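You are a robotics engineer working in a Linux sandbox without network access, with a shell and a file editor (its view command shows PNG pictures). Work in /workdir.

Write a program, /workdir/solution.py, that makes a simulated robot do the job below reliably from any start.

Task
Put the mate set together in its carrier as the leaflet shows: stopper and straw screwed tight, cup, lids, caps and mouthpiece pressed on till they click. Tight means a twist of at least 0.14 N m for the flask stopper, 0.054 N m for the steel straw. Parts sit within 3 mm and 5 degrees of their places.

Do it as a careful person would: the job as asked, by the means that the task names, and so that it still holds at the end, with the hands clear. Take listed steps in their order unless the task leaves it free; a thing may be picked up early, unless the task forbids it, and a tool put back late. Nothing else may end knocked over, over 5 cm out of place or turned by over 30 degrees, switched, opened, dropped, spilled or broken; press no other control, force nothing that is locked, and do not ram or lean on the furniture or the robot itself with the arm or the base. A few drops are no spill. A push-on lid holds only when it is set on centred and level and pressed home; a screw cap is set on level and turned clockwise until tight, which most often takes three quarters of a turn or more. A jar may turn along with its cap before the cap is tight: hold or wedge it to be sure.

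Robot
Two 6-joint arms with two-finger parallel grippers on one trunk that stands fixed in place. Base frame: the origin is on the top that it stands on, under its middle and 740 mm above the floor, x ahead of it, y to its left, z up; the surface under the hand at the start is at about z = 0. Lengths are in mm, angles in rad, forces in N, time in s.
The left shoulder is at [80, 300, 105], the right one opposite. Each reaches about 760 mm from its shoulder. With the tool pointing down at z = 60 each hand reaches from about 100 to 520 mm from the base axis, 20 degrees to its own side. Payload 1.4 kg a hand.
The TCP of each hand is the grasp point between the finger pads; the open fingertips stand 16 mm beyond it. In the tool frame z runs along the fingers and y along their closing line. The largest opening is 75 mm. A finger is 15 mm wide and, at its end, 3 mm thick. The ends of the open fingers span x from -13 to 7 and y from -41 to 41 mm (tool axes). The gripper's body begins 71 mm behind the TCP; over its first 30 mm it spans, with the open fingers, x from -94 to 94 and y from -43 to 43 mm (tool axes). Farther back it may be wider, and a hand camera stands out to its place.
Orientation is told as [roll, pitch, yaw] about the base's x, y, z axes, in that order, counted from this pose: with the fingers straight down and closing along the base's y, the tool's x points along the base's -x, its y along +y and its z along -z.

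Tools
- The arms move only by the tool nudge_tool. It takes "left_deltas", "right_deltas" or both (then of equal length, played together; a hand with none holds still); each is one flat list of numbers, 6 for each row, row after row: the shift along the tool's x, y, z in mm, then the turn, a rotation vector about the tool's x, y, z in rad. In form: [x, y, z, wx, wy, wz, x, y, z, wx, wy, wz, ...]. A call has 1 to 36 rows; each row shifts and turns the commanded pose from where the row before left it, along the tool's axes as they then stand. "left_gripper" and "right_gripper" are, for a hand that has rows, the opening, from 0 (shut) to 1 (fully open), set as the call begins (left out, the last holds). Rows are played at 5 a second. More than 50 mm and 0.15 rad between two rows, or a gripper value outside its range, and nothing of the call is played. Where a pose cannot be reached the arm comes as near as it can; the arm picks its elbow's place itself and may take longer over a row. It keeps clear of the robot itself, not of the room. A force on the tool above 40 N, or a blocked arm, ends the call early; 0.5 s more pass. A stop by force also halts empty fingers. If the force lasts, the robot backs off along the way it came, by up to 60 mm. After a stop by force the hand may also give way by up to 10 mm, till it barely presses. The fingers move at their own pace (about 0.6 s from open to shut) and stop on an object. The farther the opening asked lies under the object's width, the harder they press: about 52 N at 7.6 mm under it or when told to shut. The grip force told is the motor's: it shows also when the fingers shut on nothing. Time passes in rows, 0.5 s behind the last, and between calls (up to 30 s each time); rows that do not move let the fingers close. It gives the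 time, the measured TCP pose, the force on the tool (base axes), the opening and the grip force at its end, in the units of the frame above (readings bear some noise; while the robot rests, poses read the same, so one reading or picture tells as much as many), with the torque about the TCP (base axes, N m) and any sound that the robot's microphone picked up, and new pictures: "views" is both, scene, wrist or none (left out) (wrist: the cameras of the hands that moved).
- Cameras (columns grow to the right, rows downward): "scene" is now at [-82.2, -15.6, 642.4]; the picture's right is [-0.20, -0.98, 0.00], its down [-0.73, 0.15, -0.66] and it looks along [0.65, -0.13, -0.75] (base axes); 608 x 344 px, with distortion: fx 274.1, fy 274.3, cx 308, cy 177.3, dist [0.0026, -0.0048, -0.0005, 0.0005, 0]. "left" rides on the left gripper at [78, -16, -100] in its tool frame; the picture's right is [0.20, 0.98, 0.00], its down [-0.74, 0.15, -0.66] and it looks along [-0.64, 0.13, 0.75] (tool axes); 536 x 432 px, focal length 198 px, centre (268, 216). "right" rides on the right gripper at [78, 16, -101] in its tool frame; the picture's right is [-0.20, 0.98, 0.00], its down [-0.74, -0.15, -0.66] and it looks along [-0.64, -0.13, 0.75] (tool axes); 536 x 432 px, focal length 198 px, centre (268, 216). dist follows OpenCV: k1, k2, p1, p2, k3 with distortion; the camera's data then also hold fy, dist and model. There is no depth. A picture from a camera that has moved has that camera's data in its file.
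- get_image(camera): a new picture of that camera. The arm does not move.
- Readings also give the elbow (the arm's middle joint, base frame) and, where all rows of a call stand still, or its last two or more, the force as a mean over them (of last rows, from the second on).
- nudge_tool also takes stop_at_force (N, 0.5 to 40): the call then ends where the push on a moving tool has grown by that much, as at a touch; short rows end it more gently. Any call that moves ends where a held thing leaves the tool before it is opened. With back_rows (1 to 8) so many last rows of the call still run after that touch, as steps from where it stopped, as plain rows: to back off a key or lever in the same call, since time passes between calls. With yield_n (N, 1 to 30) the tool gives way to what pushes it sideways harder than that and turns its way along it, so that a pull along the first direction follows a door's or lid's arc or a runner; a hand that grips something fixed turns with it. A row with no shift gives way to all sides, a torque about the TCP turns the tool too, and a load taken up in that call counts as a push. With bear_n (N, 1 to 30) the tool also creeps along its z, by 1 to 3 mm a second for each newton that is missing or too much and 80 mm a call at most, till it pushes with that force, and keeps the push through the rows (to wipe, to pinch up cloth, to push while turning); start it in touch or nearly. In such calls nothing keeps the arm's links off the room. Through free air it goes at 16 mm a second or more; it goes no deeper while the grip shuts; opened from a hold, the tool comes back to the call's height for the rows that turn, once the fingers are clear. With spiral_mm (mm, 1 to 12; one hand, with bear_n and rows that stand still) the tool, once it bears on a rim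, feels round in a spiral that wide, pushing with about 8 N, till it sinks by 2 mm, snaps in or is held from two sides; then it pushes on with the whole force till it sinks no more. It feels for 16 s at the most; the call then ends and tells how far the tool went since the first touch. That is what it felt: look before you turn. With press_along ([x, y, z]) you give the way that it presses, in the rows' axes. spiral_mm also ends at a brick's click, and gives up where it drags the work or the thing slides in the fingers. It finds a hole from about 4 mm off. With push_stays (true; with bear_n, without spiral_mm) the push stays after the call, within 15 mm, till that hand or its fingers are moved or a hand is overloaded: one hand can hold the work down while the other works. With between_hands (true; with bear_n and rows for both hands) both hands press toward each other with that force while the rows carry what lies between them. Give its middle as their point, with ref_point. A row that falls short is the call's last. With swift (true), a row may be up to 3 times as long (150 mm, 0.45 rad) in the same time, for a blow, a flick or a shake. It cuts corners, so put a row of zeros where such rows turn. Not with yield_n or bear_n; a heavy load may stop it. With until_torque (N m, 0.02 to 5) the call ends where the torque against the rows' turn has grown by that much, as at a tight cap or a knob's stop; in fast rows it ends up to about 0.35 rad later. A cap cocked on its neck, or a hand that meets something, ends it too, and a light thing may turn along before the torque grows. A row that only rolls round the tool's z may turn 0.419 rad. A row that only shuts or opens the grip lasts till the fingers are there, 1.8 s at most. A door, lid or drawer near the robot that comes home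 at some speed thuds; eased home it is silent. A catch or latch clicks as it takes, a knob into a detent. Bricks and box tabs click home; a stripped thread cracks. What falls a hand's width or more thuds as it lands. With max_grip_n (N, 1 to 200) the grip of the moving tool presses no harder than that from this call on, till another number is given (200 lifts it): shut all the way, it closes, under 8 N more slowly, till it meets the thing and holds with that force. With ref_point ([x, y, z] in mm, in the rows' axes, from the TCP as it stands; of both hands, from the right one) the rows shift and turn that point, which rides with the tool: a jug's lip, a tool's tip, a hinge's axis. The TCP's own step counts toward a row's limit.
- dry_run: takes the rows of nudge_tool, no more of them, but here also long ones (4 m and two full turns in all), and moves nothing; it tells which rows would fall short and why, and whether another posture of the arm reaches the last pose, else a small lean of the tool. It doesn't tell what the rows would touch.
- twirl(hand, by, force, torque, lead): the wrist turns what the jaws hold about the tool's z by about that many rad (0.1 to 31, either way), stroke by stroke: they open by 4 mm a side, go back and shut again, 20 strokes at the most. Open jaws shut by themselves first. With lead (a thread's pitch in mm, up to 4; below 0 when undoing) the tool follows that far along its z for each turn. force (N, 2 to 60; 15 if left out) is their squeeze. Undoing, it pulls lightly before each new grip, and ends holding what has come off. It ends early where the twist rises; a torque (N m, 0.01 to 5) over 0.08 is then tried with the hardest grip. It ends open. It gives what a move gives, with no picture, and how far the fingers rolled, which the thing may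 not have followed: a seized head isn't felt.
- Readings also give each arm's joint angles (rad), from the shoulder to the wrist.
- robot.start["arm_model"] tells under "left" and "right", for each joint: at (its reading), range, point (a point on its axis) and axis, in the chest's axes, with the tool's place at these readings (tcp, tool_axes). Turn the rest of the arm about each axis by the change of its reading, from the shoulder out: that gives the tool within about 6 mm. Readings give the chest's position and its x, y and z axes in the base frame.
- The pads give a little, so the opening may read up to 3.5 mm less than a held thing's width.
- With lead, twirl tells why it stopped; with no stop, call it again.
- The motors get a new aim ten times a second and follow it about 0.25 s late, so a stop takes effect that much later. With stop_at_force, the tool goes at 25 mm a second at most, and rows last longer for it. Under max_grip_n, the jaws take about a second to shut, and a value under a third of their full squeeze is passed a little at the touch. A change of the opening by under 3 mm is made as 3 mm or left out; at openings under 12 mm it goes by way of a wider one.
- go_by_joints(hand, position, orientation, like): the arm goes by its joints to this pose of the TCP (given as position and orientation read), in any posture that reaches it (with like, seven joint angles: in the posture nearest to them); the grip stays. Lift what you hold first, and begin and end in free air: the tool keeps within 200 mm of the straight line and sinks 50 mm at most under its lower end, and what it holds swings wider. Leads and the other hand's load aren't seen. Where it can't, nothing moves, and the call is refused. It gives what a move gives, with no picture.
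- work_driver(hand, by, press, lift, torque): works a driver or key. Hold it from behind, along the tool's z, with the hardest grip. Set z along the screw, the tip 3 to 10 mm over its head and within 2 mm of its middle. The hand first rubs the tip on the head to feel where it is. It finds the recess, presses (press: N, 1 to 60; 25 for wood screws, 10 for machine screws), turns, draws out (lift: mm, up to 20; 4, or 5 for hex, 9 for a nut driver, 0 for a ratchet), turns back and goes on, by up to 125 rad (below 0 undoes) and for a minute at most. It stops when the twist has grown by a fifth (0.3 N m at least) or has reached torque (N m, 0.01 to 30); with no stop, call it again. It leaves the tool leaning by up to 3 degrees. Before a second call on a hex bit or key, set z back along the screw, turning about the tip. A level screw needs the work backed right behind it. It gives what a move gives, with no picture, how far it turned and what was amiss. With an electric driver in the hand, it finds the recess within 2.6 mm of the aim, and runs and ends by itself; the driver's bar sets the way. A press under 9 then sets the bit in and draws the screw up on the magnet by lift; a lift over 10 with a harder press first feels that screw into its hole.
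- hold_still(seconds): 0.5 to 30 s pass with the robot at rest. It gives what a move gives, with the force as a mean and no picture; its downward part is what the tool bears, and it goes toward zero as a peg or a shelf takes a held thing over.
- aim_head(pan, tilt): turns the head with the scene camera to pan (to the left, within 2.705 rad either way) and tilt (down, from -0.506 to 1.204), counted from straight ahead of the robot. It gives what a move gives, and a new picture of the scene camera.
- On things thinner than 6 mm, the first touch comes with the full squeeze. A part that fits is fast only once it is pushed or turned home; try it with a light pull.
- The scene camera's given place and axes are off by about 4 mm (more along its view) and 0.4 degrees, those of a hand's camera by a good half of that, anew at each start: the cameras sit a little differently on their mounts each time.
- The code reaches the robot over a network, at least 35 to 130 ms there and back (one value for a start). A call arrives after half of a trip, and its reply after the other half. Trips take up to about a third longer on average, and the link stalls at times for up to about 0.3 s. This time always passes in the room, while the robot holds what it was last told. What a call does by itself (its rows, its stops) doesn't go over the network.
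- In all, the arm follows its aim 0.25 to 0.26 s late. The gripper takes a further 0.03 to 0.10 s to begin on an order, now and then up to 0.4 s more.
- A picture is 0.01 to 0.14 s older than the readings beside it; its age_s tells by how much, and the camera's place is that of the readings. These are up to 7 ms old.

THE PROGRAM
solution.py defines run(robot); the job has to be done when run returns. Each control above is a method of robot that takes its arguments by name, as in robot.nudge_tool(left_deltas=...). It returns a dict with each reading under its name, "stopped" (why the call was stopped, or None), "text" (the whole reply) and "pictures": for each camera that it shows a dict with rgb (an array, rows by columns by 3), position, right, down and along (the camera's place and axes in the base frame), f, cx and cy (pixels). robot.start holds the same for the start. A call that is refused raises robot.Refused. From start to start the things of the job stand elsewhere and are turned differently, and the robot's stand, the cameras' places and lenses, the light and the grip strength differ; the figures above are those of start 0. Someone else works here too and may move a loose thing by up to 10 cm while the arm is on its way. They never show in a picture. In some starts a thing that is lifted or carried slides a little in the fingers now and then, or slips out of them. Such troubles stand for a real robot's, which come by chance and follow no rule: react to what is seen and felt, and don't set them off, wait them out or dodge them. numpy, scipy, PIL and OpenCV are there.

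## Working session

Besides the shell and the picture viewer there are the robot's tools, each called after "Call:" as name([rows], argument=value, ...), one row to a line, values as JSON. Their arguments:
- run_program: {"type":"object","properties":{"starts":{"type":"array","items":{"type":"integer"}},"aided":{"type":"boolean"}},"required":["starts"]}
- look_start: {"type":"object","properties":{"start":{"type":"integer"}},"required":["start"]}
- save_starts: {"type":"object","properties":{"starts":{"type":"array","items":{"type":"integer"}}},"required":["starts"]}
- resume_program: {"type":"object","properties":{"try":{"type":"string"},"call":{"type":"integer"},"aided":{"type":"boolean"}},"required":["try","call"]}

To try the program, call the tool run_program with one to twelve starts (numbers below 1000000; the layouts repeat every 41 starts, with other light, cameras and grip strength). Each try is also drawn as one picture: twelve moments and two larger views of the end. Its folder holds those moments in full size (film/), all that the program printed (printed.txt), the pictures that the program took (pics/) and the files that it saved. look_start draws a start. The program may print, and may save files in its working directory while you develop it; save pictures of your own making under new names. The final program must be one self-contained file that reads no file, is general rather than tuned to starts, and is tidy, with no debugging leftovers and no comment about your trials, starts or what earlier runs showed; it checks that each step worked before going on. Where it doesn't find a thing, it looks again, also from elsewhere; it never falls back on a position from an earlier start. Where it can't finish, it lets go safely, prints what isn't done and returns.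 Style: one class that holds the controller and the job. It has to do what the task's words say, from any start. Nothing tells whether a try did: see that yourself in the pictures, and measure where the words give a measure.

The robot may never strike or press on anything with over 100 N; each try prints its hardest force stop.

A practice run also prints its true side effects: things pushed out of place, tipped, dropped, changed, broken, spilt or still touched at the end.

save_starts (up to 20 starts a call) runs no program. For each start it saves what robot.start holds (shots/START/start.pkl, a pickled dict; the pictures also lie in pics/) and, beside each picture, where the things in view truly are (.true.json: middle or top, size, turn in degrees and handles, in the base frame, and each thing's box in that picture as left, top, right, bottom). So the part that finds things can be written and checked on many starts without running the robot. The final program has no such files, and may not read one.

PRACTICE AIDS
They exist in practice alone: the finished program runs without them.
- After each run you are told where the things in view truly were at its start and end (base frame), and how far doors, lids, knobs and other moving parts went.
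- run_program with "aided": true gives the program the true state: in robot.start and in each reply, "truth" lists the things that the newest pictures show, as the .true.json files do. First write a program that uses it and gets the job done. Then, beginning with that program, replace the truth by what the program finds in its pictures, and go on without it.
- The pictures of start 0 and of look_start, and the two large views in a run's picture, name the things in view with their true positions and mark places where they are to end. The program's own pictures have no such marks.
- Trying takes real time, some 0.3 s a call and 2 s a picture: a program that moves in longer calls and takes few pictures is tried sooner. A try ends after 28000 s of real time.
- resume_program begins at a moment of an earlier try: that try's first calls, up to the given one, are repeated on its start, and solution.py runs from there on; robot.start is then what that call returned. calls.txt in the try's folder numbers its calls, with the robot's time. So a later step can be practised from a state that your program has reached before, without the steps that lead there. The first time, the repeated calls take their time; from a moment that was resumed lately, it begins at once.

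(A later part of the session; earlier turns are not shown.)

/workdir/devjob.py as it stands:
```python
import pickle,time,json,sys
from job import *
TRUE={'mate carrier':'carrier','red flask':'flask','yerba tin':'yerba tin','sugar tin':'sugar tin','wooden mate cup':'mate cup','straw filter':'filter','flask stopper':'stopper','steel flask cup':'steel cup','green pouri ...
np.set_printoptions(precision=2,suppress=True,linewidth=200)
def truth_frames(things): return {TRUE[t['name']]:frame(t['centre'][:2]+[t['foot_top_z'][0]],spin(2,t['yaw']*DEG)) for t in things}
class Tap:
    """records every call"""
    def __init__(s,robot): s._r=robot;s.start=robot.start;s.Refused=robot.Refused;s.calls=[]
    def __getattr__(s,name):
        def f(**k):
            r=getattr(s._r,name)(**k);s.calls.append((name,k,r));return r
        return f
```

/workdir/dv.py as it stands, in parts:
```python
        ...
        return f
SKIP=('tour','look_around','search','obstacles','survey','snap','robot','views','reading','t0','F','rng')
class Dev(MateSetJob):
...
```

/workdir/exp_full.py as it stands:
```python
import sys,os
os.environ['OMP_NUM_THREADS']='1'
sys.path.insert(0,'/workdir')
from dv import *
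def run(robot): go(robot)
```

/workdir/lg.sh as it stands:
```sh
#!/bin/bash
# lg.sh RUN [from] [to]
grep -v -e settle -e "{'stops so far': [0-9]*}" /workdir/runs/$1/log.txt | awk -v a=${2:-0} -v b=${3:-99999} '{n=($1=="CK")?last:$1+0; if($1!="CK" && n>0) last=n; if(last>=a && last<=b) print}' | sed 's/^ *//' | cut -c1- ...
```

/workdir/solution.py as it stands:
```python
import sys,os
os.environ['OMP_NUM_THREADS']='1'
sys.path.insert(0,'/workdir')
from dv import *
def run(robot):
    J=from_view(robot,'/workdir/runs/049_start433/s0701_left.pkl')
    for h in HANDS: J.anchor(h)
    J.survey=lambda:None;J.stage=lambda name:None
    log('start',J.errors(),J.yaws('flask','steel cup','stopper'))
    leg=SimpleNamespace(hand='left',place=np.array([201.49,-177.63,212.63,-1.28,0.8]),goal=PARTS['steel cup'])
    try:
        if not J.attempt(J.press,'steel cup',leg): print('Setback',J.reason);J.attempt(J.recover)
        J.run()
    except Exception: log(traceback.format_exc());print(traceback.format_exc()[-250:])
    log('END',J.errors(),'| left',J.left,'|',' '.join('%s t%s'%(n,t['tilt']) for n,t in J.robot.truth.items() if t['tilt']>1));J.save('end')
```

Call:
resume_program(try="048_start433", call=692, aided=true)

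```text
start 433: the program crashed; ended at 1594 s after 4 calls; force stops 0; side effects: ms cup is still touched; picture: runs/050_start433/film.png
truly, at the start (base frame, mm): mate carrier middle [212.0, -311.0, 37.0], turned -86.0 degrees; red flask middle [514.0, -140.0, 93.0], turned 108.0 degrees; yerba tin middle [500.0, 179.0, 50.0], turned 50.0 degrees; sugar tin middle [398.0, -463.0, 39.0], turned -84.0 degrees; wooden mate cup middle [346.0, -225.0, 44.0], turned 99.0 degrees; straw filter middle [548.0, -611.0, 26.0], turned 20.0 degrees; flask stopper middle [344.0, -348.0, 16.0], turned 91.0 degrees; steel flask cup middle [352.0, -117.0, 27.0], turned 69.0 degrees; green pouring lid middle [521.0, 46.0, 21.0], turned -126.0 degrees; green spout cap middle [272.0, -83.0, 9.0], turned 129.0 degrees; yellow pouring lid middle [540.0, -720.0, 21.0], turned -138.0 degrees; yellow spout cap middle [465.0, -558.0, 9.0], turned 47.0 degrees; steel straw middle [479.0, -420.0, 72.0], turned -89.0 degrees; blue mouthpiece middle [480.0, -470.0, 42.0], turned -89.0 degrees; straw holder middle [479.0, -420.0, 20.0], turned 1.0 degrees
truly, at the end (base frame, mm): mate carrier middle [212.0, -311.0, 37.0], turned -86.0 degrees; red flask middle [192.0, -188.0, 109.0], turned 85.0 degrees; yerba tin middle [208.0, -265.0, 64.0], turned -10.0 degrees; sugar tin middle [213.0, -336.0, 53.0], turned -117.0 degrees; wooden mate cup middle [218.0, -403.0, 58.0], turned 62.0 degrees; straw filter middle [221.0, -457.0, 40.0], turned 92.0 degrees; flask stopper middle [178.0, -189.0, 203.0], turned -158.0 degrees; steel flask cup middle [204.0, -185.0, 271.0], turned 51.0 degrees; green pouring lid middle [208.0, -265.0, 128.0], turned -143.0 degrees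; green spout cap middle [272.0, -83.0, 9.0], turned 129.0 degrees; yellow pouring lid middle [213.0, -336.0, 106.0], turned -142.0 degrees; yellow spout cap middle [465.0, -558.0, 9.0], turned 47.0 degrees; steel straw middle [221.0, -457.0, 122.0], turned -107.0 degrees; blue mouthpiece middle [480.0, -470.0, 42.0], turned -89.0 degrees
4d_%s.pkl'%(s.robot.n,view.camera),'wb'))
    ~~~~~~~~~~~^^^^^^^^^^^^^^^^^^^^^^^^^^^^^^^^^^^^^^^^^^^^^^^^^^^^^^^^^^^^^^^^^^^^^^^^^^^^^^^^^^^^^^^^^^^^^^^^^^^^^^^^^^^^^^^^^^^^^^^^^^^^^^^^^
AttributeError: Can't get local object 'run.<locals>.<lambda>'

Traceback (most recent call last):
  File "solution.py", line 15, in run
    log('END',J.errors(),'| left',J.left,'|',' '.join('%s t%s'%(n,t['tilt']) for n,t in J.robot.truth.items() if t['tilt']>1));J.save('end')
                                                                                                                               ~~~~~~^^^^^^^
  File "/workdir/dv.py", line 27, in save
    pickle.dump(({k:v for k,v in s.__dict__.items() if k not in SKIP},s.robot.n,s.robot.truth),open('ck_%d.pkl'%s.robot.n,'wb'));log('CK',tag,'call',s.robot.n,'%.0fs wait %.0f cpu %.0f t %.0f rss %d'%(time.time()-s.t0,s.robot.wait,time.process_time(),s.reading['t'],resource.getrusage(0).ru_maxrss/1000))
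    ~~~~~~~~~~~^^^^^^^^^^^^^^^^^^^^^^^^^^^^^^^^^^^^^^^^^^^^^^^^^^^^^^^^^^^^^^^^^^^^^^^^^^^^^^^^^^^^^^^^^^^^^^^^^^^^^^^^^^^^^^^^^
AttributeError: Can't get local object 'run.<locals>.<lambda>'
```

```bash
cd /workdir && sed -i "s/^SKIP=('tour',/SKIP=('stage','tour',/" dv.py
```

```text
(no output)
```

Call:
resume_program(try="048_start433", call=692, aided=true)

```text
start 433: the program ran to its end; ended at 2059 s after 219 calls; force stops 0; side effects: none; picture: runs/051_start433/film.png
truly, at the start (base frame, mm): mate carrier middle [212.0, -311.0, 37.0], turned -86.0 degrees; red flask middle [514.0, -140.0, 93.0], turned 108.0 degrees; yerba tin middle [500.0, 179.0, 50.0], turned 50.0 degrees; sugar tin middle [398.0, -463.0, 39.0], turned -84.0 degrees; wooden mate cup middle [346.0, -225.0, 44.0], turned 99.0 degrees; straw filter middle [548.0, -611.0, 26.0], turned 20.0 degrees; flask stopper middle [344.0, -348.0, 16.0], turned 91.0 degrees; steel flask cup middle [352.0, -117.0, 27.0], turned 69.0 degrees; green pouring lid middle [521.0, 46.0, 21.0], turned -126.0 degrees; green spout cap middle [272.0, -83.0, 9.0], turned 129.0 degrees; yellow pouring lid middle [540.0, -720.0, 21.0], turned -138.0 degrees; yellow spout cap middle [465.0, -558.0, 9.0], turned 47.0 degrees; steel straw middle [479.0, -420.0, 72.0], turned -89.0 degrees; blue mouthpiece middle [480.0, -470.0, 42.0], turned -89.0 degrees; straw holder middle [479.0, -420.0, 20.0], turned 1.0 degrees
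truly, at the end (base frame, mm): mate carrier middle [212.0, -311.0, 37.0], turned -86.0 degrees; red flask middle [204.0, -187.0, 107.0], turned 87.0 degrees; yerba tin middle [208.0, -265.0, 64.0], turned -10.0 degrees; sugar tin middle [213.0, -336.0, 53.0], turned -117.0 degrees; wooden mate cup middle [218.0, -402.0, 58.0], turned 62.0 degrees; straw filter middle [221.0, -457.0, 40.0], turned 93.0 degrees; steel flask cup middle [204.0, -187.0, 198.0], turned 51.0 degrees; green pouring lid middle [208.0, -265.0, 128.0], turned -143.0 degrees; green spout cap middle [208.0, -265.0, 145.0], turned -148.0 degrees; yellow pouring lid middle [213.0, -336.0, 106.0], turned -142.0 degrees; yellow spout cap middle [213.0, -336.0, 123.0], turned 66.0 degrees; steel straw middle [221.0, -457.0, 122.0], turned -107.0 degrees; blue mouthpiece middle [221.0, -457.0, 185.0], turned -112.0 degrees
Setback a thing was moved
The mate set is put together.
```

```bash
cd /workdir && cp job.py solution.py; W=150 ./lg.sh 051_start433 | grep -v "^CK" | head -50
```

```text
start flask:12 stopper:26 flask yaw 85 z 13 tilt 8 xy [192.0, -189.0] steel cup yaw 53 z 215 tilt 4 xy [220.0, -185.0] stopper yaw -158 z 184 tilt 8 x
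706 UNPRESSED steel cup push 17
706 FAILED press a thing was moved
711 steel cup lined up 1 cams off [ -59.   148.6 -188. ] lean 7.9 true [159.  71.] dz -163.0 tilt 0
715 steel cup lowered F[-0. -0.  2.] T[ 0.01 -0.06 -0.03] op 56.9 g 37 off [ -56.3  148.9 -195.9] lean 7.7 true [161.  69.] dz -170.0 tilt 0
715 steel cup delivered off [ -56.3  148.9 -195.9] lean 7.7 true [161.  69.] dz -170.0 tilt 0
720 ASSEMBLE steel cup
721 STRAIGHT? flask yaw 85 z 13 tilt 8 xy [192.0, -189.0]
743 straight 0.3 flask yaw 87 z 14 tilt 0 xy [204.0, -188.0]
743 plan left merit 7.5 [ 349.05 -110.01   41.71   -0.96    0.8 ] [ 203.44 -177.06  213.07   -1.28    0.8 ] flask 0.2s
759 picked F[ 0. -0. -1.] T[-0.01  0.    0.  ] op 56.8 g 36 steel cup yaw 69 z 27 tilt 2 xy [351.0, -118.0] pinch [-0.1  0.  32.5]
770 steel cup lined up 1 cams off [-0.1  0.1 31.1] lean 0.2 true [1. 0.] dz 31.0 tilt 0
777 steel cup lowered F[0. 1. 1.] T[-0.05 -0.04  0.  ] op 56.8 g 36 off [-1.2 -0.1  1.6] lean 0.2 true [0. 0.] dz 1.0 tilt 0
778 steel cup delivered off [-1.  -0.3  1.3] lean 0.2 true [0. 0.] dz 1.0 tilt 0
784 !! {'heard': 'snap'}
790 PRESSED steel cup push 22
790 steel cup DONE off [-0.3 -0.1  0.2] lean 0.3 true [0. 0.] dz 0.0 tilt 0
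790 ASSEMBLE mouthpiece
791 plan right merit 12.3 [ 478.02 -463.29   50.49   -0.37    0.4 ] [ 221.16 -451.48  194.32   -0.75    0.4 ] straw 0.1s
806 picked F[-1.  0. -0.] T[-0.04 -0.03 -0.03] op 12.4 g 30 mouthpiece yaw -90 z 61 tilt 1 xy [479.0, -469.0] pinch [-0.6  0.1  8.7]
813 mouthpiece lined up 1 cams off [ 0.3  0.3 18.4] lean 0.2 true [ 0. -1.] dz 19.2 tilt 1
816 mouthpiece lowered F[0. 0. 3.] T[-0.05  0.01 -0.02] op 12.4 g 30 off [0.1 0.2 8.6] lean 0.1 true [ 0. -1.] dz 9.2 tilt 1
817 mouthpiece delivered off [0.4 0.6 8.3] lean 0.1 true [ 0. -1.] dz 9.2 tilt 1
821 !! {'heard': 'snap'}
827 PRESSED mouthpiece push 17
827 mouthpiece DONE off [0.1 0.3 0.1] lean 0.3 true [0. 0.] dz 0.2 tilt 1
827 ASSEMBLE yellow cap
828 plan right merit 14.0 [ 465.89 -552.42   21.45   -0.56    0.2 ] [ 213.35 -332.71  136.05   -0.21    0.2 ] yellow lid 0.2s
844 picked F[-3.  2. -1.] T[-0.02 -0.06  0.  ] op 20.7 g 31 yellow cap yaw 47 z 45 tilt 1 xy [465.0, -559.0] pinch [-0.  -0.1 13.6]
855 yellow cap lined up 2 cams off [ 0.1  0.2 14.8] lean 0.3 true [0. 0.] dz 15.0 tilt 0
859 yellow cap lowered F[0. 0. 3.] T[-0.02  0.   -0.02] op 20.7 g 31 off [0.4 0.4 0.6] lean 0.4 true [0. 0.] dz 1.0 tilt 0
860 yellow cap delivered off [ 1.1  0.1 -0.1] lean 0.6 true [0. 0.] dz 1.0 tilt 0
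864 !! {'heard': 'snap'}
870 PRESSED yellow cap push 17
870 yellow cap DONE off [-0.2 -0.1 -0.9] lean 0.3 true [0. 0.] dz 0.0 tilt 0
870 ASSEMBLE green cap
871 plan right merit 7.8 [267.88 -76.8   20.43  -0.6    0.5 ] [ 206.44 -265.83  157.13    0.85    0.5 ] green lid 0.9s
886 picked F[ 0. -0. -1.] T[0.02 0.02 0.  ] op 26.0 g 31 green cap yaw 129 z 35 tilt 0 xy [270.0, -86.0] pinch [-0.4  0.4  9.9]
896 green cap lined up 2 cams off [-0.1 -0.2 17.1] lean 0.3 true [0. 1.] dz 18.0 tilt 0
901 green cap lowered F[-1.  0.  3.] T[ 0.   -0.01 -0.02] op 26.0 g 32 off [-0.   0.1  0.6] lean 0.5 true [0. 0.] dz 1.0 tilt 0
902 green cap delivered off [0.3 0.1 0.6] lean 0.8 true [0. 0.] dz 1.0 tilt 0
906 !! {'heard': 'snap'}
912 PRESSED green cap push 17
912 green cap DONE off [-0.  -0.3 -0.9] lean 0.5 true [0. 0.] dz 0.0 tilt 0
912 STRAIGHT? straw yaw -107 z 58 tilt 0 xy [221.0, -457.0]
918 straight 0.7 straw yaw -107 z 58 tilt 0 xy [221.0, -457.0]
END  | left [] | 
```

View /workdir/runs/051_start433/film.png

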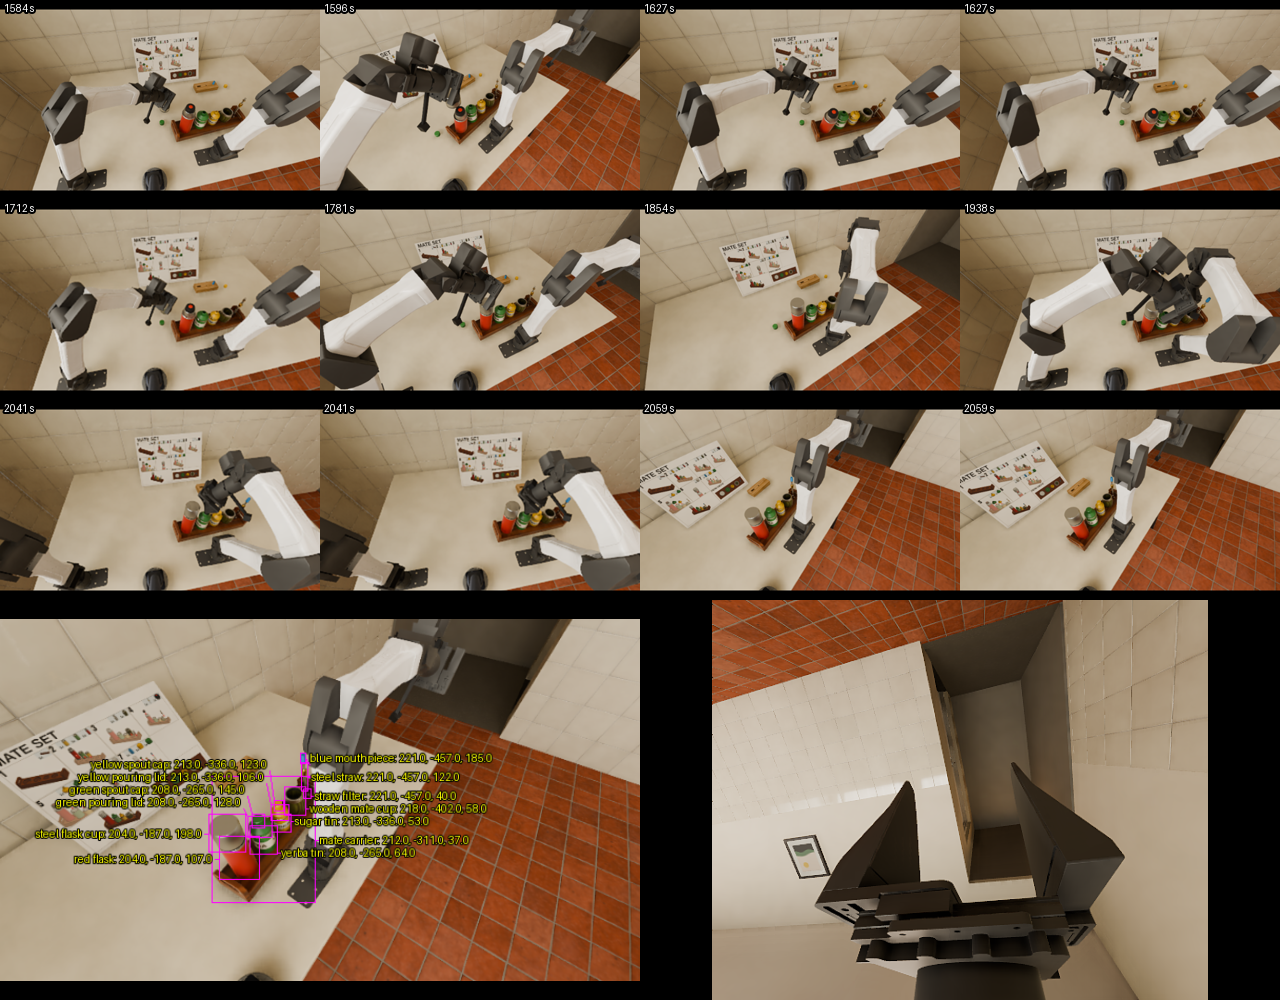

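```bash
cd /workdir; cat msum.py | head -20; cat rv.sh; grep -h "steel_cup" runs/051_start433/sag.txt | cut -c1-150; (for i in $(seq 0 2 40); do python mock.py $i > /tmp/mk_$i.txt 2>&1; done &  for i in $(seq 1 2 39); do python mock.py $i > /tmp/mk_$i.txt 2>&1; done; wait); for i in $(seq 0 40); do grep -h -e "Setback" -e "Not done" -e Error /tmp/mk_$i.txt | sed "s/^/$i: /" | cut -c1-150 | head -3; done; grep -l "put together" /tmp/mk_*.txt | wc -l
```

```text
import sys,re
T=''.join(open(f).read() for f in sys.argv[1:])
for m in re.finditer(r'^(\d+) (The mate|Not done)(.*?)(\d+ \d+ calls \d+s)',T,re.S|re.M):
    w=m.group(3).split()
    keep=[x for x in w if re.match(r'\([lr]\d',x) or x.endswith('>') or (re.match(r'\w+:[LR]-?\d+/(-?\d+)',x) and int(re.match(r'\w+:[LR]-?\d+/(-?\d+)',x).group(1))<6)]
    print(m.group(1),'OK' if m.group(2)[0]=='T' else 'FAIL '+m.group(3)[:80],' '.join(keep)[:150],set(x[:60] for x in re.findall(r'\[.*?\]',m.group(3))) or '',m.group(4))
#!/bin/bash
# rv.sh NNN [pattern]: batch review, repeats collapsed
for d in runs/$1_start*; do echo "== ${d#runs/}"; grep -h -E "${2:-SETBACK|FAILED|STAGED|UNPRESSED|LOST|relocated|STRAIGHT|END|Trace|Error|out of reach:|RIGHT}" $d/log.txt | sed -E 's/^ *//; s/out of reach: (\w+) hand.*\(row [0-9]+: ([^;(]*).*/OOR \1 \2/; s/ \| missed.*//' | awk '{k=$2 $3 $4 $5 $6 $7 $8 $9; if(c[k]++<2) print; else n++} END{if(n) print "(+" n " repeats)"}' | cut -c1-${W:-130} | head -${H:-14}; done
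left steel_cup -1.2562 0.5825 0.5362 1.2654 0.0311 0.0434 -0.002 0.0082 -0.0171 0.0025 0.007 0.0002 1.5 2.2 -1.4
left steel_cup -0.937 0.4042 1.6957 0.2812 0.0305 0.0384 0.0011 0.0051 -0.0007 -0.0098 0.0071 0.0022 -0.6 1.3 2.2
left steel_cup -1.2524 0.6063 0.4831 1.2849 0.0379 0.0393 -0.0012 -0.0001 0.0021 -0.0045 0.0053 0.0043 0.6 1.1 0.2
12: 12 Setback: the stopper does not get tight.
12: Setback: the stopper does not get tight.
12: Setback: the stopper does not get tight.
17: 17 Setback: no way to bring the mate cup to its place.
36: 36 Setback: no way to bring the yerba tin to its place.
36: Setback: no way to bring the yerba tin to its place.
36: Setback: no way to bring the yerba tin to its place.
40
```

```bash
cd /workdir && cp exp_full.py solution.py
```

```text
(no output)
```

Call:
run_program(starts=[600,601,602,603,604,605,606,607,608,609,610,611], aided=true)

```text
start 600: the program ran to its end; ended at 2011 s after 847 calls; force stops 0; side effects: none; picture: runs/052_start600/film.png
truly, at the start (base frame, mm): mate carrier middle [247.0, 91.0, 37.0], turned -92.0 degrees; red flask middle [284.0, 529.0, 93.0], turned -118.0 degrees; yerba tin middle [504.0, 409.0, 50.0], turned -23.0 degrees; sugar tin middle [139.0, -76.0, 39.0], turned 84.0 degrees; wooden mate cup middle [289.0, -407.0, 44.0], turned 88.0 degrees; straw filter middle [244.0, -152.0, 26.0], turned 48.0 degrees; flask stopper middle [421.0, 308.0, 16.0], turned -70.0 degrees; steel flask cup middle [427.0, 101.0, 27.0], turned 59.0 degrees; green pouring lid middle [264.0, 395.0, 21.0], turned -41.0 degrees; green spout cap middle [341.0, 170.0, 9.0], turned -22.0 degrees; yellow pouring lid middle [176.0, -209.0, 21.0], turned -135.0 degrees; yellow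 spout cap middle [472.0, -53.0, 9.0], turned -106.0 degrees; steel straw middle [348.0, -267.0, 72.0], turned -89.0 degrees; blue mouthpiece middle [349.0, -317.0, 42.0], turned -89.0 degrees; straw holder middle [348.0, -267.0, 20.0], turned 1.0 degrees; leaflet middle [620.0, 47.0, 133.0], turned -92.0 degrees
truly, at the end (base frame, mm): mate carrier middle [247.0, 91.0, 37.0], turned -92.0 degrees; red flask middle [251.0, 216.0, 107.0], turned -168.0 degrees; yerba tin middle [250.0, 137.0, 64.0], turned -78.0 degrees; sugar tin middle [246.0, 66.0, 53.0], turned 110.0 degrees; wooden mate cup middle [243.0, -2.0, 58.0], turned 169.0 degrees; straw filter middle [241.0, -55.0, 40.0], turned 85.0 degrees; steel flask cup middle [251.0, 216.0, 198.0], turned 78.0 degrees; green pouring lid middle [250.0, 137.0, 128.0], turned -130.0 degrees; green spout cap middle [250.0, 137.0, 145.0], turned 115.0 degrees; yellow pouring lid middle [246.0, 66.0, 106.0], turned -132.0 degrees; yellow spout cap middle [246.0, 66.0, 123.0], turned -51.0 degrees; steel straw middle [241.0, -55.0, 122.0], turned -36.0 degrees; blue mouthpiece middle [241.0, -55.0, 185.0], turned -32.0 degrees
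The mate set is put together.

start 601: the program ran to its end; ended at 2062 s after 915 calls; force stops 0; side effects: none; picture: runs/052_start601/film.png
truly, at the start (base frame, mm): mate carrier middle [304.0, -3.0, 37.0], turned 151.0 degrees; red flask middle [540.0, 286.0, 93.0], turned 49.0 degrees; yerba tin middle [174.0, 189.0, 50.0], turned -70.0 degrees; sugar tin middle [440.0, -455.0, 39.0], turned 109.0 degrees; wooden mate cup middle [502.0, -321.0, 44.0], turned 27.0 degrees; straw filter middle [217.0, -207.0, 26.0], turned -61.0 degrees; flask stopper middle [369.0, 312.0, 16.0], turned -60.0 degrees; steel flask cup middle [293.0, 218.0, 27.0], turned 53.0 degrees; green pouring lid middle [221.0, 473.0, 21.0], turned 17.0 degrees; green spout cap middle [295.0, 350.0, 9.0], turned -152.0 degrees; yellow pouring lid middle [298.0, -307.0, 21.0], turned 43.0 degrees; yellow spout cap middle [272.0, -394.0, 9.0], turned 158.0 degrees; steel straw middle [390.0, -241.0, 72.0], turned -94.0 degrees; blue mouthpiece middle [387.0, -291.0, 42.0], turned -94.0 degrees; straw holder middle [390.0, -241.0, 20.0], turned -4.0 degrees; leaflet middle [616.0, -14.0, 133.0], turned -91.0 degrees
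truly, at the end (base frame, mm): mate carrier middle [304.0, -3.0, 37.0], turned 151.0 degrees; red flask middle [412.0, -64.0, 107.0], turned -2.0 degrees; yerba tin middle [343.0, -25.0, 64.0], turned -158.0 degrees; sugar tin middle [283.0, 9.0, 53.0], turned -174.0 degrees; wooden mate cup middle [224.0, 41.0, 58.0], turned 154.0 degrees; straw filter middle [176.0, 68.0, 40.0], turned -30.0 degrees; steel flask cup middle [412.0, -64.0, 198.0], turned -13.0 degrees; green pouring lid middle [343.0, -25.0, 128.0], turned -92.0 degrees; green spout cap middle [343.0, -25.0, 145.0], turned 158.0 degrees; yellow pouring lid middle [283.0, 9.0, 106.0], turned 53.0 degrees; yellow spout cap middle [283.0, 9.0, 123.0], turned -125.0 degrees; steel straw middle [176.0, 68.0, 122.0], turned -9.0 degrees; blue mouthpiece middle [176.0, 68.0, 185.0], turned -24.0 degrees
Setback: the yerba tin is not where it was.
Setback: the right hand was stopped on its way.
The mate set is put together.

start 602: the program ran to its end; ended at 1873 s after 850 calls; force stops 0; side effects: none; picture: runs/052_start602/film.png
truly, at the start (base frame, mm): mate carrier middle [204.0, -47.0, 37.0], turned 78.0 degrees; red flask middle [581.0, 219.0, 93.0], turned -37.0 degrees; yerba tin middle [393.0, 365.0, 50.0], turned -89.0 degrees; sugar tin middle [439.0, -466.0, 39.0], turned -149.0 degrees; wooden mate cup middle [240.0, -382.0, 44.0], turned -38.0 degrees; straw filter middle [379.0, 19.0, 26.0], turned -103.0 degrees; flask stopper middle [252.0, 299.0, 16.0], turned 5.0 degrees; steel flask cup middle [448.0, 65.0, 27.0], turned -146.0 degrees; green pouring lid middle [551.0, 372.0, 21.0], turned -145.0 degrees; green spout cap middle [397.0, 261.0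, 9.0], turned 120.0 degrees; yellow pouring lid middle [471.0, -110.0, 21.0], turned 139.0 degrees; yellow spout cap middle [526.0, -355.0, 9.0], turned -138.0 degrees; steel straw middle [421.0, -335.0, 72.0], turned -97.0 degrees; blue mouthpiece middle [415.0, -385.0, 42.0], turned -97.0 degrees; straw holder middle [421.0, -335.0, 20.0], turned -7.0 degrees; leaflet middle [642.0, -66.0, 133.0], turned -87.0 degrees
truly, at the end (base frame, mm): mate carrier middle [204.0, -47.0, 37.0], turned 78.0 degrees; red flask middle [178.0, -168.0, 107.0], turned -109.0 degrees; yerba tin middle [194.0, -91.0, 64.0], turned -171.0 degrees; sugar tin middle [209.0, -24.0, 53.0], turned -63.0 degrees; wooden mate cup middle [224.0, 43.0, 58.0], turned 74.0 degrees; straw filter middle [235.0, 96.0, 40.0], turned -103.0 degrees; steel flask cup middle [178.0, -168.0, 198.0], turned -179.0 degrees; green pouring lid middle [194.0, -91.0, 128.0], turned 124.0 degrees; green spout cap middle [194.0, -91.0, 145.0], turned 44.0 degrees; yellow pouring lid middle [209.0, -24.0, 106.0], turned 165.0 degrees; yellow spout cap middle [209.0, -24.0, 123.0], turned -82.0 degrees; steel straw middle [235.0, 96.0, 122.0], turned 8.0 degrees; blue mouthpiece middle [235.0, 96.0, 185.0], turned -17.0 degrees
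The mate set is put together.

start 603: the program ran to its end; ended at 1947 s after 837 calls; force stops 0; side effects: none; picture: runs/052_start603/film.png
truly, at the start (base frame, mm): mate carrier middle [254.0, -211.0, 37.0], turned -90.0 degrees; red flask middle [354.0, 269.0, 93.0], turned -111.0 degrees; yerba tin middle [375.0, 131.0, 50.0], turned -67.0 degrees; sugar tin middle [355.0, -508.0, 39.0], turned -129.0 degrees; wooden mate cup middle [509.0, -582.0, 44.0], turned -43.0 degrees; straw filter middle [382.0, -120.0, 26.0], turned -98.0 degrees; flask stopper middle [370.0, -60.0, 16.0], turned 120.0 degrees; steel flask cup middle [574.0, 236.0, 27.0], turned -62.0 degrees; green pouring lid middle [189.0, 251.0, 21.0], turned 173.0 degrees; green spout cap middle [332.0, 31.0, 9.0], turned -158.0 degrees; yellow pouring lid middle [437.0, -304.0, 21.0], turned -69.0 degrees; yellow spout cap middle [222.0, -553.0, 9.0], turned -152.0 degrees; steel straw middle [355.0, -330.0, 72.0], turned -93.0 degrees; blue mouthpiece middle [352.0, -380.0, 42.0], turned -93.0 degrees; straw holder middle [355.0, -330.0, 20.0], turned -3.0 degrees; leaflet middle [614.0, -108.0, 133.0], turned -94.0 degrees
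truly, at the end (base frame, mm): mate carrier middle [254.0, -211.0, 37.0], turned -90.0 degrees; red flask middle [255.0, -87.0, 107.0], turned -171.0 degrees; yerba tin middle [255.0, -165.0, 64.0], turned -105.0 degrees; sugar tin middle [254.0, -235.0, 53.0], turned -100.0 degrees; wooden mate cup middle [253.0, -303.0, 58.0], turned 44.0 degrees; straw filter middle [253.0, -357.0, 40.0], turned -94.0 degrees; steel flask cup middle [255.0, -87.0, 198.0], turned -117.0 degrees; green pouring lid middle [255.0, -165.0, 128.0], turned 142.0 degrees; green spout cap middle [255.0, -165.0, 145.0], turned -105.0 degrees; yellow pouring lid middle [254.0, -235.0, 106.0], turned -16.0 degrees; yellow spout cap middle [254.0, -235.0, 123.0], turned -77.0 degrees; steel straw middle [253.0, -357.0, 122.0], turned -86.0 degrees; blue mouthpiece middle [253.0, -357.0, 185.0], turned -128.0 degrees
The mate set is put together.

start 604: the program ran to its end; ended at 1897 s after 841 calls; force stops 0; side effects: none; picture: runs/052_start604/film.png
truly, at the start (base frame, mm): mate carrier middle [187.0, 80.0, 37.0], turned -86.0 degrees; red flask middle [360.0, 247.0, 93.0], turned -90.0 degrees; yerba tin middle [600.0, 530.0, 50.0], turned -11.0 degrees; sugar tin middle [344.0, 59.0, 39.0], turned -10.0 degrees; wooden mate cup middle [389.0, -327.0, 44.0], turned -101.0 degrees; straw filter middle [269.0, -183.0, 26.0], turned 57.0 degrees; flask stopper middle [434.0, -20.0, 16.0], turned 147.0 degrees; steel flask cup middle [458.0, 338.0, 27.0], turned -2.0 degrees; green pouring lid middle [336.0, 400.0, 21.0], turned 43.0 degrees; green spout cap middle [280.0, 192.0, 9.0], turned 89.0 degrees; yellow pouring lid middle [523.0, -196.0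, 21.0], turned -70.0 degrees; yellow spout cap middle [360.0, -19.0, 9.0], turned 84.0 degrees; steel straw middle [434.0, -169.0, 72.0], turned -102.0 degrees; blue mouthpiece middle [424.0, -218.0, 42.0], turned -102.0 degrees; straw holder middle [434.0, -169.0, 20.0], turned -12.0 degrees; leaflet middle [625.0, 78.0, 133.0], turned -97.0 degrees
truly, at the end (base frame, mm): mate carrier middle [187.0, 80.0, 37.0], turned -86.0 degrees; red flask middle [178.0, 204.0, 107.0], turned -129.0 degrees; yerba tin middle [183.0, 125.0, 64.0], turned -133.0 degrees; sugar tin middle [188.0, 55.0, 53.0], turned -34.0 degrees; wooden mate cup middle [194.0, -12.0, 58.0], turned -31.0 degrees; straw filter middle [198.0, -66.0, 40.0], turned 91.0 degrees; steel flask cup middle [178.0, 204.0, 198.0], turned -46.0 degrees; green pouring lid middle [183.0, 125.0, 128.0], turned -32.0 degrees; green spout cap middle [183.0, 125.0, 145.0], turned 73.0 degrees; yellow pouring lid middle [188.0, 55.0, 106.0], turned 8.0 degrees; yellow spout cap middle [188.0, 55.0, 123.0], turned 87.0 degrees; steel straw middle [198.0, -66.0, 122.0], turned -30.0 degrees; blue mouthpiece middle [198.0, -66.0, 185.0], turned -56.0 degrees
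The mate set is put together.

start 605: the program ran to its end; ended at 1994 s after 868 calls; force stops 0; side effects: none; picture: runs/052_start605/film.png
truly, at the start (base frame, mm): mate carrier middle [247.0, 44.0, 37.0], turned -171.0 degrees; red flask middle [289.0, 174.0, 93.0], turned -91.0 degrees; yerba tin middle [647.0, 241.0, 50.0], turned -131.0 degrees; sugar tin middle [390.0, -535.0, 39.0], turned -127.0 degrees; wooden mate cup middle [306.0, -85.0, 44.0], turned 16.0 degrees; straw filter middle [628.0, -372.0, 26.0], turned 26.0 degrees; flask stopper middle [430.0, 216.0, 16.0], turned 16.0 degrees; steel flask cup middle [446.0, -92.0, 27.0], turned -58.0 degrees; green pouring lid middle [456.0, 393.0, 21.0], turned 76.0 degrees; green spout cap middle [491.0, 180.0, 9.0], turned 146.0 degrees; yellow pouring lid middle [250.0, -338.0, 21.0], turned -98.0 degrees; yellow spout cap middle [312.0, -407.0, 9.0], turned 139.0 degrees; steel straw middle [443.0, -335.0, 72.0], turned -111.0 degrees; blue mouthpiece middle [426.0, -382.0, 42.0], turned -111.0 degrees; straw holder middle [443.0, -335.0, 20.0], turned -21.0 degrees; leaflet middle [659.0, -101.0, 133.0], turned -89.0 degrees
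truly, at the end (base frame, mm): mate carrier middle [247.0, 44.0, 37.0], turned -171.0 degrees; red flask middle [370.0, 64.0, 107.0], turned -103.0 degrees; yerba tin middle [294.0, 51.0, 64.0], turned -150.0 degrees; sugar tin middle [223.0, 41.0, 53.0], turned -29.0 degrees; wooden mate cup middle [156.0, 29.0, 58.0], turned 26.0 degrees; straw filter middle [103.0, 21.0, 40.0], turned -173.0 degrees; steel flask cup middle [370.0, 64.0, 198.0], turned -37.0 degrees; green pouring lid middle [294.0, 51.0, 128.0], turned 51.0 degrees; green spout cap middle [294.0, 51.0, 145.0], turned 161.0 degrees; yellow pouring lid middle [223.0, 41.0, 106.0], turned -24.0 degrees; yellow spout cap middle [223.0, 41.0, 123.0], turned -134.0 degrees; steel straw middle [103.0, 21.0, 122.0], turned -13.0 degrees; blue mouthpiece middle [103.0, 21.0, 185.0], turned 6.0 degrees
Setback: the yerba tin is not where it was.
The mate set is put together.

start 606: the program ran to its end; ended at 1831 s after 769 calls; force stops 0; side effects: none; picture: runs/052_start606/film.png
truly, at the start (base frame, mm): mate carrier middle [251.0, -238.0, 37.0], turned 99.0 degrees; red flask middle [340.0, 117.0, 93.0], turned 14.0 degrees; yerba tin middle [417.0, -41.0, 50.0], turned -151.0 degrees; sugar tin middle [444.0, -648.0, 39.0], turned -86.0 degrees; wooden mate cup middle [394.0, -285.0, 44.0], turned -176.0 degrees; straw filter middle [213.0, -503.0, 26.0], turned 11.0 degrees; flask stopper middle [481.0, 85.0, 16.0], turned -141.0 degrees; steel flask cup middle [458.0, -176.0, 27.0], turned -23.0 degrees; green pouring lid middle [498.0, 183.0, 21.0], turned 41.0 degrees; green spout cap middle [430.0, 29.0, 9.0], turned 1.0 degrees; yellow pouring lid middle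 [477.0, -294.0, 21.0], turned 31.0 degrees; yellow spout cap middle [346.0, -494.0, 9.0], turned 64.0 degrees; steel straw middle [447.0, -447.0, 72.0], turned -107.0 degrees; blue mouthpiece middle [433.0, -495.0, 42.0], turned -107.0 degrees; straw holder middle [447.0, -447.0, 20.0], turned -17.0 degrees
truly, at the end (base frame, mm): mate carrier middle [251.0, -238.0, 37.0], turned 99.0 degrees; red flask middle [271.0, -361.0, 107.0], turned -147.0 degrees; yerba tin middle [259.0, -284.0, 64.0], turned 143.0 degrees; sugar tin middle [248.0, -215.0, 53.0], turned -42.0 degrees; wooden mate cup middle [238.0, -147.0, 58.0], turned -93.0 degrees; straw filter middle [230.0, -94.0, 40.0], turned 99.0 degrees; steel flask cup middle [271.0, -361.0, 198.0], turned -57.0 degrees; green pouring lid middle [259.0, -284.0, 128.0], turned -14.0 degrees; green spout cap middle [259.0, -284.0, 145.0], turned -70.0 degrees; yellow pouring lid middle [248.0, -215.0, 106.0], turned 89.0 degrees; yellow spout cap middle [248.0, -215.0, 123.0], turned 89.0 degrees; steel straw middle [230.0, -94.0, 122.0], turned -24.0 degrees; blue mouthpiece middle [230.0, -94.0, 185.0], turned -28.0 degrees
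The mate set is put together.

start 607: the program ran to its end; ended at 1913 s after 834 calls; force stops 0; side effects: none; picture: runs/052_start607/film.png
truly, at the start (base frame, mm): mate carrier middle [221.0, 7.0, 37.0], turned 85.0 degrees; red flask middle [353.0, -24.0, 93.0], turned 172.0 degrees; yerba tin middle [456.0, 203.0, 50.0], turned 169.0 degrees; sugar tin middle [573.0, -404.0, 39.0], turned -62.0 degrees; wooden mate cup middle [554.0, -567.0, 44.0], turned -159.0 degrees; straw filter middle [342.0, -111.0, 26.0], turned -143.0 degrees; flask stopper middle [371.0, 438.0, 16.0], turned 14.0 degrees; steel flask cup middle [483.0, 42.0, 27.0], turned 123.0 degrees; green pouring lid middle [683.0, 236.0, 21.0], turned 160.0 degrees; green spout cap middle [387.0, 253.0, 9.0], turned -83.0 degrees; yellow pouring lid middle [410.0, -121.0, 21.0], turned -93.0 degrees; yellow spout cap middle [284.0, -362.0, 9.0], turned -51.0 degrees; steel straw middle [405.0, -391.0, 72.0], turned -96.0 degrees; blue mouthpiece middle [400.0, -441.0, 42.0], turned -96.0 degrees; straw holder middle [405.0, -391.0, 20.0], turned -6.0 degrees; leaflet middle [666.0, -45.0, 133.0], turned -91.0 degrees
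truly, at the end (base frame, mm): mate carrier middle [221.0, 7.0, 37.0], turned 85.0 degrees; red flask middle [211.0, -117.0, 107.0], turned 144.0 degrees; yerba tin middle [217.0, -38.0, 64.0], turned 118.0 degrees; sugar tin middle [224.0, 31.0, 53.0], turned 14.0 degrees; wooden mate cup middle [230.0, 100.0, 58.0], turned -76.0 degrees; straw filter middle [233.0, 153.0, 40.0], turned -95.0 degrees; steel flask cup middle [211.0, -117.0, 198.0], turned 85.0 degrees; green pouring lid middle [217.0, -38.0, 128.0], turned 112.0 degrees; green spout cap middle [217.0, -38.0, 145.0], turned -151.0 degrees; yellow pouring lid middle [224.0, 31.0, 106.0], turned -56.0 degrees; yellow spout cap middle [224.0, 31.0, 123.0], turned 29.0 degrees; steel straw middle [233.0, 153.0, 122.0], turned 12.0 degrees; blue mouthpiece middle [233.0, 153.0, 185.0], turned -1.0 degrees
The mate set is put together.

start 608: the program ran to its end; ended at 1951 s after 864 calls; force stops 0; side effects: none; picture: runs/052_start608/film.png
truly, at the start (base frame, mm): mate carrier middle [252.0, -196.0, 37.0], turned 89.0 degrees; red flask middle [468.0, 351.0, 93.0], turned -89.0 degrees; yerba tin middle [215.0, 244.0, 50.0], turned -78.0 degrees; sugar tin middle [402.0, -514.0, 39.0], turned -164.0 degrees; wooden mate cup middle [372.0, -124.0, 44.0], turned -71.0 degrees; straw filter middle [451.0, -215.0, 26.0], turned 125.0 degrees; flask stopper middle [506.0, -21.0, 16.0], turned -8.0 degrees; steel flask cup middle [312.0, 57.0, 27.0], turned 175.0 degrees; green pouring lid middle [545.0, 184.0, 21.0], turned 86.0 degrees; green spout cap middle [422.0, 46.0, 9.0], turned -157.0 degrees; yellow pouring lid middle [523.0, -485.0, 21.0], turned 37.0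 degrees; steel straw middle [381.0, -351.0, 72.0], turned -110.0 degrees; blue mouthpiece middle [365.0, -398.0, 42.0], turned -110.0 degrees; straw holder middle [381.0, -351.0, 20.0], turned -20.0 degrees; leaflet middle [661.0, -151.0, 133.0], turned -91.0 degrees
truly, at the end (base frame, mm): mate carrier middle [252.0, -196.0, 37.0], turned 89.0 degrees; red flask middle [249.0, -320.0, 107.0], turned -173.0 degrees; yerba tin middle [251.0, -241.0, 64.0], turned -91.0 degrees; sugar tin middle [253.0, -173.0, 53.0], turned -98.0 degrees; wooden mate cup middle [254.0, -104.0, 58.0], turned -44.0 degrees; straw filter middle [256.0, -50.0, 40.0], turned 88.0 degrees; steel flask cup middle [249.0, -320.0, 198.0], turned 68.0 degrees; green pouring lid middle [251.0, -241.0, 128.0], turned 29.0 degrees; green spout cap middle [251.0, -241.0, 145.0], turned 107.0 degrees; yellow pouring lid middle [253.0, -173.0, 106.0], turned 127.0 degrees; yellow spout cap middle [253.0, -173.0, 123.0], turned -167.0 degrees; steel straw middle [256.0, -50.0, 122.0], turned 10.0 degrees; blue mouthpiece middle [256.0, -50.0, 185.0], turned -62.0 degrees
The mate set is put together.

start 609: the program ran to its end; ended at 1989 s after 870 calls; force stops 0; side effects: none; picture: runs/052_start609/film.png
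truly, at the start (base frame, mm): mate carrier middle [321.0, -13.0, 37.0], turned 31.0 degrees; red flask middle [413.0, 225.0, 93.0], turned 90.0 degrees; yerba tin middle [300.0, 249.0, 50.0], turned -60.0 degrees; sugar tin middle [236.0, -317.0, 39.0], turned -27.0 degrees; wooden mate cup middle [639.0, -307.0, 44.0], turned 23.0 degrees; steel flask cup middle [395.0, 325.0, 27.0], turned 65.0 degrees; green spout cap middle [529.0, 377.0, 9.0], turned -4.0 degrees; yellow pouring lid middle [324.0, -450.0, 21.0], turned 110.0 degrees; yellow spout cap middle [569.0, -287.0, 9.0], turned 163.0 degrees; steel straw middle [463.0, -300.0, 72.0], turned -89.0 degrees; blue mouthpiece middle [464.0, -350.0, 42.0], turned -89.0 degrees; straw holder middle [463.0, -300.0, 20.0], turned 1.0 degrees; leaflet middle [640.0, 15.0, 133.0], turned -95.0 degrees
truly, at the end (base frame, mm): mate carrier middle [321.0, -13.0, 37.0], turned 31.0 degrees; red flask middle [213.0, -77.0, 107.0], turned 25.0 degrees; yerba tin middle [282.0, -37.0, 64.0], turned -82.0 degrees; sugar tin middle [341.0, 0.0, 53.0], turned 60.0 degrees; wooden mate cup middle [400.0, 34.0, 58.0], turned 45.0 degrees; straw filter middle [447.0, 62.0, 40.0], turned 30.0 degrees; steel flask cup middle [213.0, -77.0, 198.0], turned -7.0 degrees; green pouring lid middle [282.0, -37.0, 128.0], turned 132.0 degrees; green spout cap middle [282.0, -37.0, 145.0], turned -116.0 degrees; yellow pouring lid middle [341.0, 0.0, 106.0], turned -152.0 degrees; yellow spout cap middle [341.0, 0.0, 123.0], turned -128.0 degrees; steel straw middle [447.0, 62.0, 122.0], turned -21.0 degrees; blue mouthpiece middle [447.0, 62.0, 185.0], turned -38.0 degrees
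Setback: the yerba tin is not where it was.
The mate set is put together.

start 610: the program ran to its end; ended at 2026 s after 885 calls; force stops 0; side effects: none; picture: runs/052_start610/film.png
truly, at the start (base frame, mm): mate carrier middle [165.0, 38.0, 37.0], turned 93.0 degrees; red flask middle [129.0, 390.0, 93.0], turned -27.0 degrees; yerba tin middle [513.0, 620.0, 50.0], turned 66.0 degrees; sugar tin middle [449.0, -336.0, 39.0], turned -127.0 degrees; wooden mate cup middle [409.0, 186.0, 44.0], turned -94.0 degrees; straw filter middle [477.0, -24.0, 26.0], turned 126.0 degrees; flask stopper middle [299.0, 98.0, 16.0], turned 81.0 degrees; steel flask cup middle [308.0, 674.0, 27.0], turned 23.0 degrees; green pouring lid middle [351.0, 347.0, 21.0], turned 115.0 degrees; green spout cap middle [459.0, 373.0, 9.0], turned -3.0 degrees; yellow pouring lid middle [450.0, -191.0, 21.0], turned -79.0 degrees; yellow spout cap middle [391.0, 67.0, 9.0], turned 123.0 degrees; steel straw middle [340.0, -121.0, 72.0], turned -111.0 degrees; blue mouthpiece middle [322.0, -167.0, 42.0], turned -111.0 degrees; straw holder middle [340.0, -121.0, 20.0], turned -21.0 degrees; leaflet middle [617.0, 164.0, 133.0], turned -91.0 degrees
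truly, at the end (base frame, mm): mate carrier middle [165.0, 38.0, 37.0], turned 93.0 degrees; red flask middle [171.0, -86.0, 107.0], turned -174.0 degrees; yerba tin middle [168.0, -8.0, 64.0], turned -51.0 degrees; sugar tin middle [164.0, 62.0, 53.0], turned -47.0 degrees; wooden mate cup middle [160.0, 131.0, 58.0], turned 179.0 degrees; straw filter middle [157.0, 184.0, 40.0], turned 93.0 degrees; steel flask cup middle [171.0, -86.0, 198.0], turned -107.0 degrees; green pouring lid middle [168.0, -8.0, 128.0], turned 36.0 degrees; green spout cap middle [168.0, -8.0, 145.0], turned -83.0 degrees; yellow pouring lid middle [164.0, 62.0, 106.0], turned -20.0 degrees; yellow spout cap middle [164.0, 62.0, 123.0], turned 93.0 degrees; steel straw middle [157.0, 184.0, 122.0], turned -40.0 degrees; blue mouthpiece middle [157.0, 184.0, 185.0], turned -60.0 degrees
Setback: no way to bring the yerba tin to its place.
Setback: no way to bring the yerba tin to its place.
Setback: no way to bring the yerba tin to its place.
Setback: the stopper is not where it was.
The mate set is put together.

start 611: the program ran to its end; ended at 2098 s after 964 calls; force stops 0; side effects: none; picture: runs/052_start611/film.png
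truly, at the start (base frame, mm): mate carrier middle [223.0, 94.0, 37.0], turned -72.0 degrees; red flask middle [266.0, 436.0, 93.0], turned 99.0 degrees; yerba tin middle [512.0, 510.0, 50.0], turned -178.0 degrees; sugar tin middle [480.0, -428.0, 39.0], turned 135.0 degrees; wooden mate cup middle [256.0, -274.0, 44.0], turned -79.0 degrees; straw filter middle [419.0, 148.0, 26.0], turned 61.0 degrees; flask stopper middle [410.0, 287.0, 16.0], turned 11.0 degrees; steel flask cup middle [509.0, 292.0, 27.0], turned -136.0 degrees; green pouring lid middle [371.0, 526.0, 21.0], turned -104.0 degrees; green spout cap middle [651.0, 387.0, 9.0], turned -171.0 degrees; yellow pouring lid middle [413.0, -243.0, 21.0], turned -132.0 degrees; yellow spout cap middle [523.0, -144.0, 9.0], turned -44.0 degrees; steel straw middle [407.0, -81.0, 72.0], turned -85.0 degrees; blue mouthpiece middle [412.0, -131.0, 42.0], turned -85.0 degrees; straw holder middle [407.0, -81.0, 20.0], turned 5.0 degrees; leaflet middle [674.0, 23.0, 133.0], turned -91.0 degrees
truly, at the end (base frame, mm): mate carrier middle [223.0, 94.0, 37.0], turned -72.0 degrees; red flask middle [186.0, 213.0, 107.0], turned 25.0 degrees; yerba tin middle [210.0, 138.0, 64.0], turned 133.0 degrees; sugar tin middle [230.0, 70.0, 53.0], turned -142.0 degrees; wooden mate cup middle [250.0, 5.0, 58.0], turned 29.0 degrees; straw filter middle [268.0, -45.0, 40.0], turned 107.0 degrees; steel flask cup middle [186.0, 213.0, 198.0], turned -169.0 degrees; green pouring lid middle [210.0, 138.0, 128.0], turned 173.0 degrees; green spout cap middle [210.0, 138.0, 145.0], turned -172.0 degrees; yellow pouring lid middle [230.0, 70.0, 106.0], turned -66.0 degrees; yellow spout cap middle [230.0, 70.0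, 123.0], turned 3.0 degrees; steel straw middle [268.0, -45.0, 122.0], turned -55.0 degrees; blue mouthpiece middle [268.0, -45.0, 185.0], turned -59.0 degrees
Setback: the yellow lid is not where it was.
The mate set is put together.
```

```bash
cd /workdir && cp job.py solution.py; H=8 ./rv.sh 052 "SETBACK|FAILED|UNPRESSED|LOST|relocated|BUG|Trace|Error|out of reach:| straight " ; grep -c "STRAIGHT" runs/052*/log.txt | cut -d: -f2 | tr '\n' ' '
```

```text
== 052_start600
844 straight 0.2 straw yaw -36 z 58 tilt 0 xy [241.0, -55.0]
== 052_start601
90 SETBACK yerba tin : the yerba tin is not where it was | yerba tin:97
94 relocated yerba tin by 98 yerba tin yaw -72 z 0 tilt 0 xy [215.0, 278.0] [214.5  278.63]
262 SETBACK mate cup : the right hand was stopped on its way | mate cup:60
263 relocated mate cup by 0 mate cup yaw 24 z 0 tilt 0 xy [481.0, -359.0] [ 463.82 -417.39]
275 relocated mate cup by 61 mate cup yaw 24 z 0 tilt 0 xy [481.0, -359.0] [ 480.97 -358.59]
912 straight 0.3 straw yaw -9 z 58 tilt 0 xy [176.0, 68.0]
== 052_start602
847 straight 0.5 straw yaw 8 z 58 tilt 0 xy [235.0, 96.0]
== 052_start603
835 straight 0.3 straw yaw -86 z 58 tilt 0 xy [253.0, -357.0]
== 052_start604
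839 straight 0.6 straw yaw -30 z 58 tilt 0 xy [198.0, -66.0]
== 052_start605
78 SETBACK yerba tin : the yerba tin is not where it was | 
865 straight 0.6 straw yaw -13 z 58 tilt 0 xy [103.0, 21.0]
== 052_start606
767 straight 0.5 straw yaw -24 z 58 tilt 0 xy [230.0, -94.0]
== 052_start607
831 straight 0.1 straw yaw 12 z 58 tilt 0 xy [233.0, 153.0]
== 052_start608
861 straight 0.5 straw yaw 10 z 58 tilt 0 xy [256.0, -50.0]
== 052_start609
74 SETBACK yerba tin : the yerba tin is not where it was | yerba tin:81
78 relocated yerba tin by 81 yerba tin yaw -66 z 0 tilt 0 xy [276.0, 173.0] [275.88 172.58]
868 straight 0.6 straw yaw -21 z 58 tilt 0 xy [447.0, 62.0]
== 052_start610
71 SETBACK yerba tin : no way to bring the yerba tin to its place | 
74 SETBACK yerba tin : no way to bring the yerba tin to its place | 
86 relocated yerba tin by 0 yerba tin yaw 66 z 0 tilt 0 xy [513.0, 620.0] [515.5 619. ]
145 relocated yerba tin by 1 yerba tin yaw 66 z 0 tilt 0 xy [513.0, 620.0] [514.5 618.5]
436 SETBACK stopper : the stopper is not where it was | stopper:82
440 relocated stopper by 83 stopper yaw 81 z 0 tilt 0 xy [281.0, 17.0] [282.05  15.84]
881 straight 0.8 straw yaw -40 z 58 tilt 0 xy [157.0, 184.0]
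(+1 repeats)
== 052_start611
638 SETBACK yellow lid : the yellow lid is not where it was | green cap:6 yellow lid:75 leaflet:7
642 relocated yellow lid by 71 yellow lid yaw -130 z 0 tilt 0 xy [472.0, -201.0] [ 470.41 -205.73]
961 straight 0.1 straw yaw -55 z 58 tilt 0 xy [268.0, -45.0]
1 1 1 1 1 1 1 1 1 1 1 1 
```

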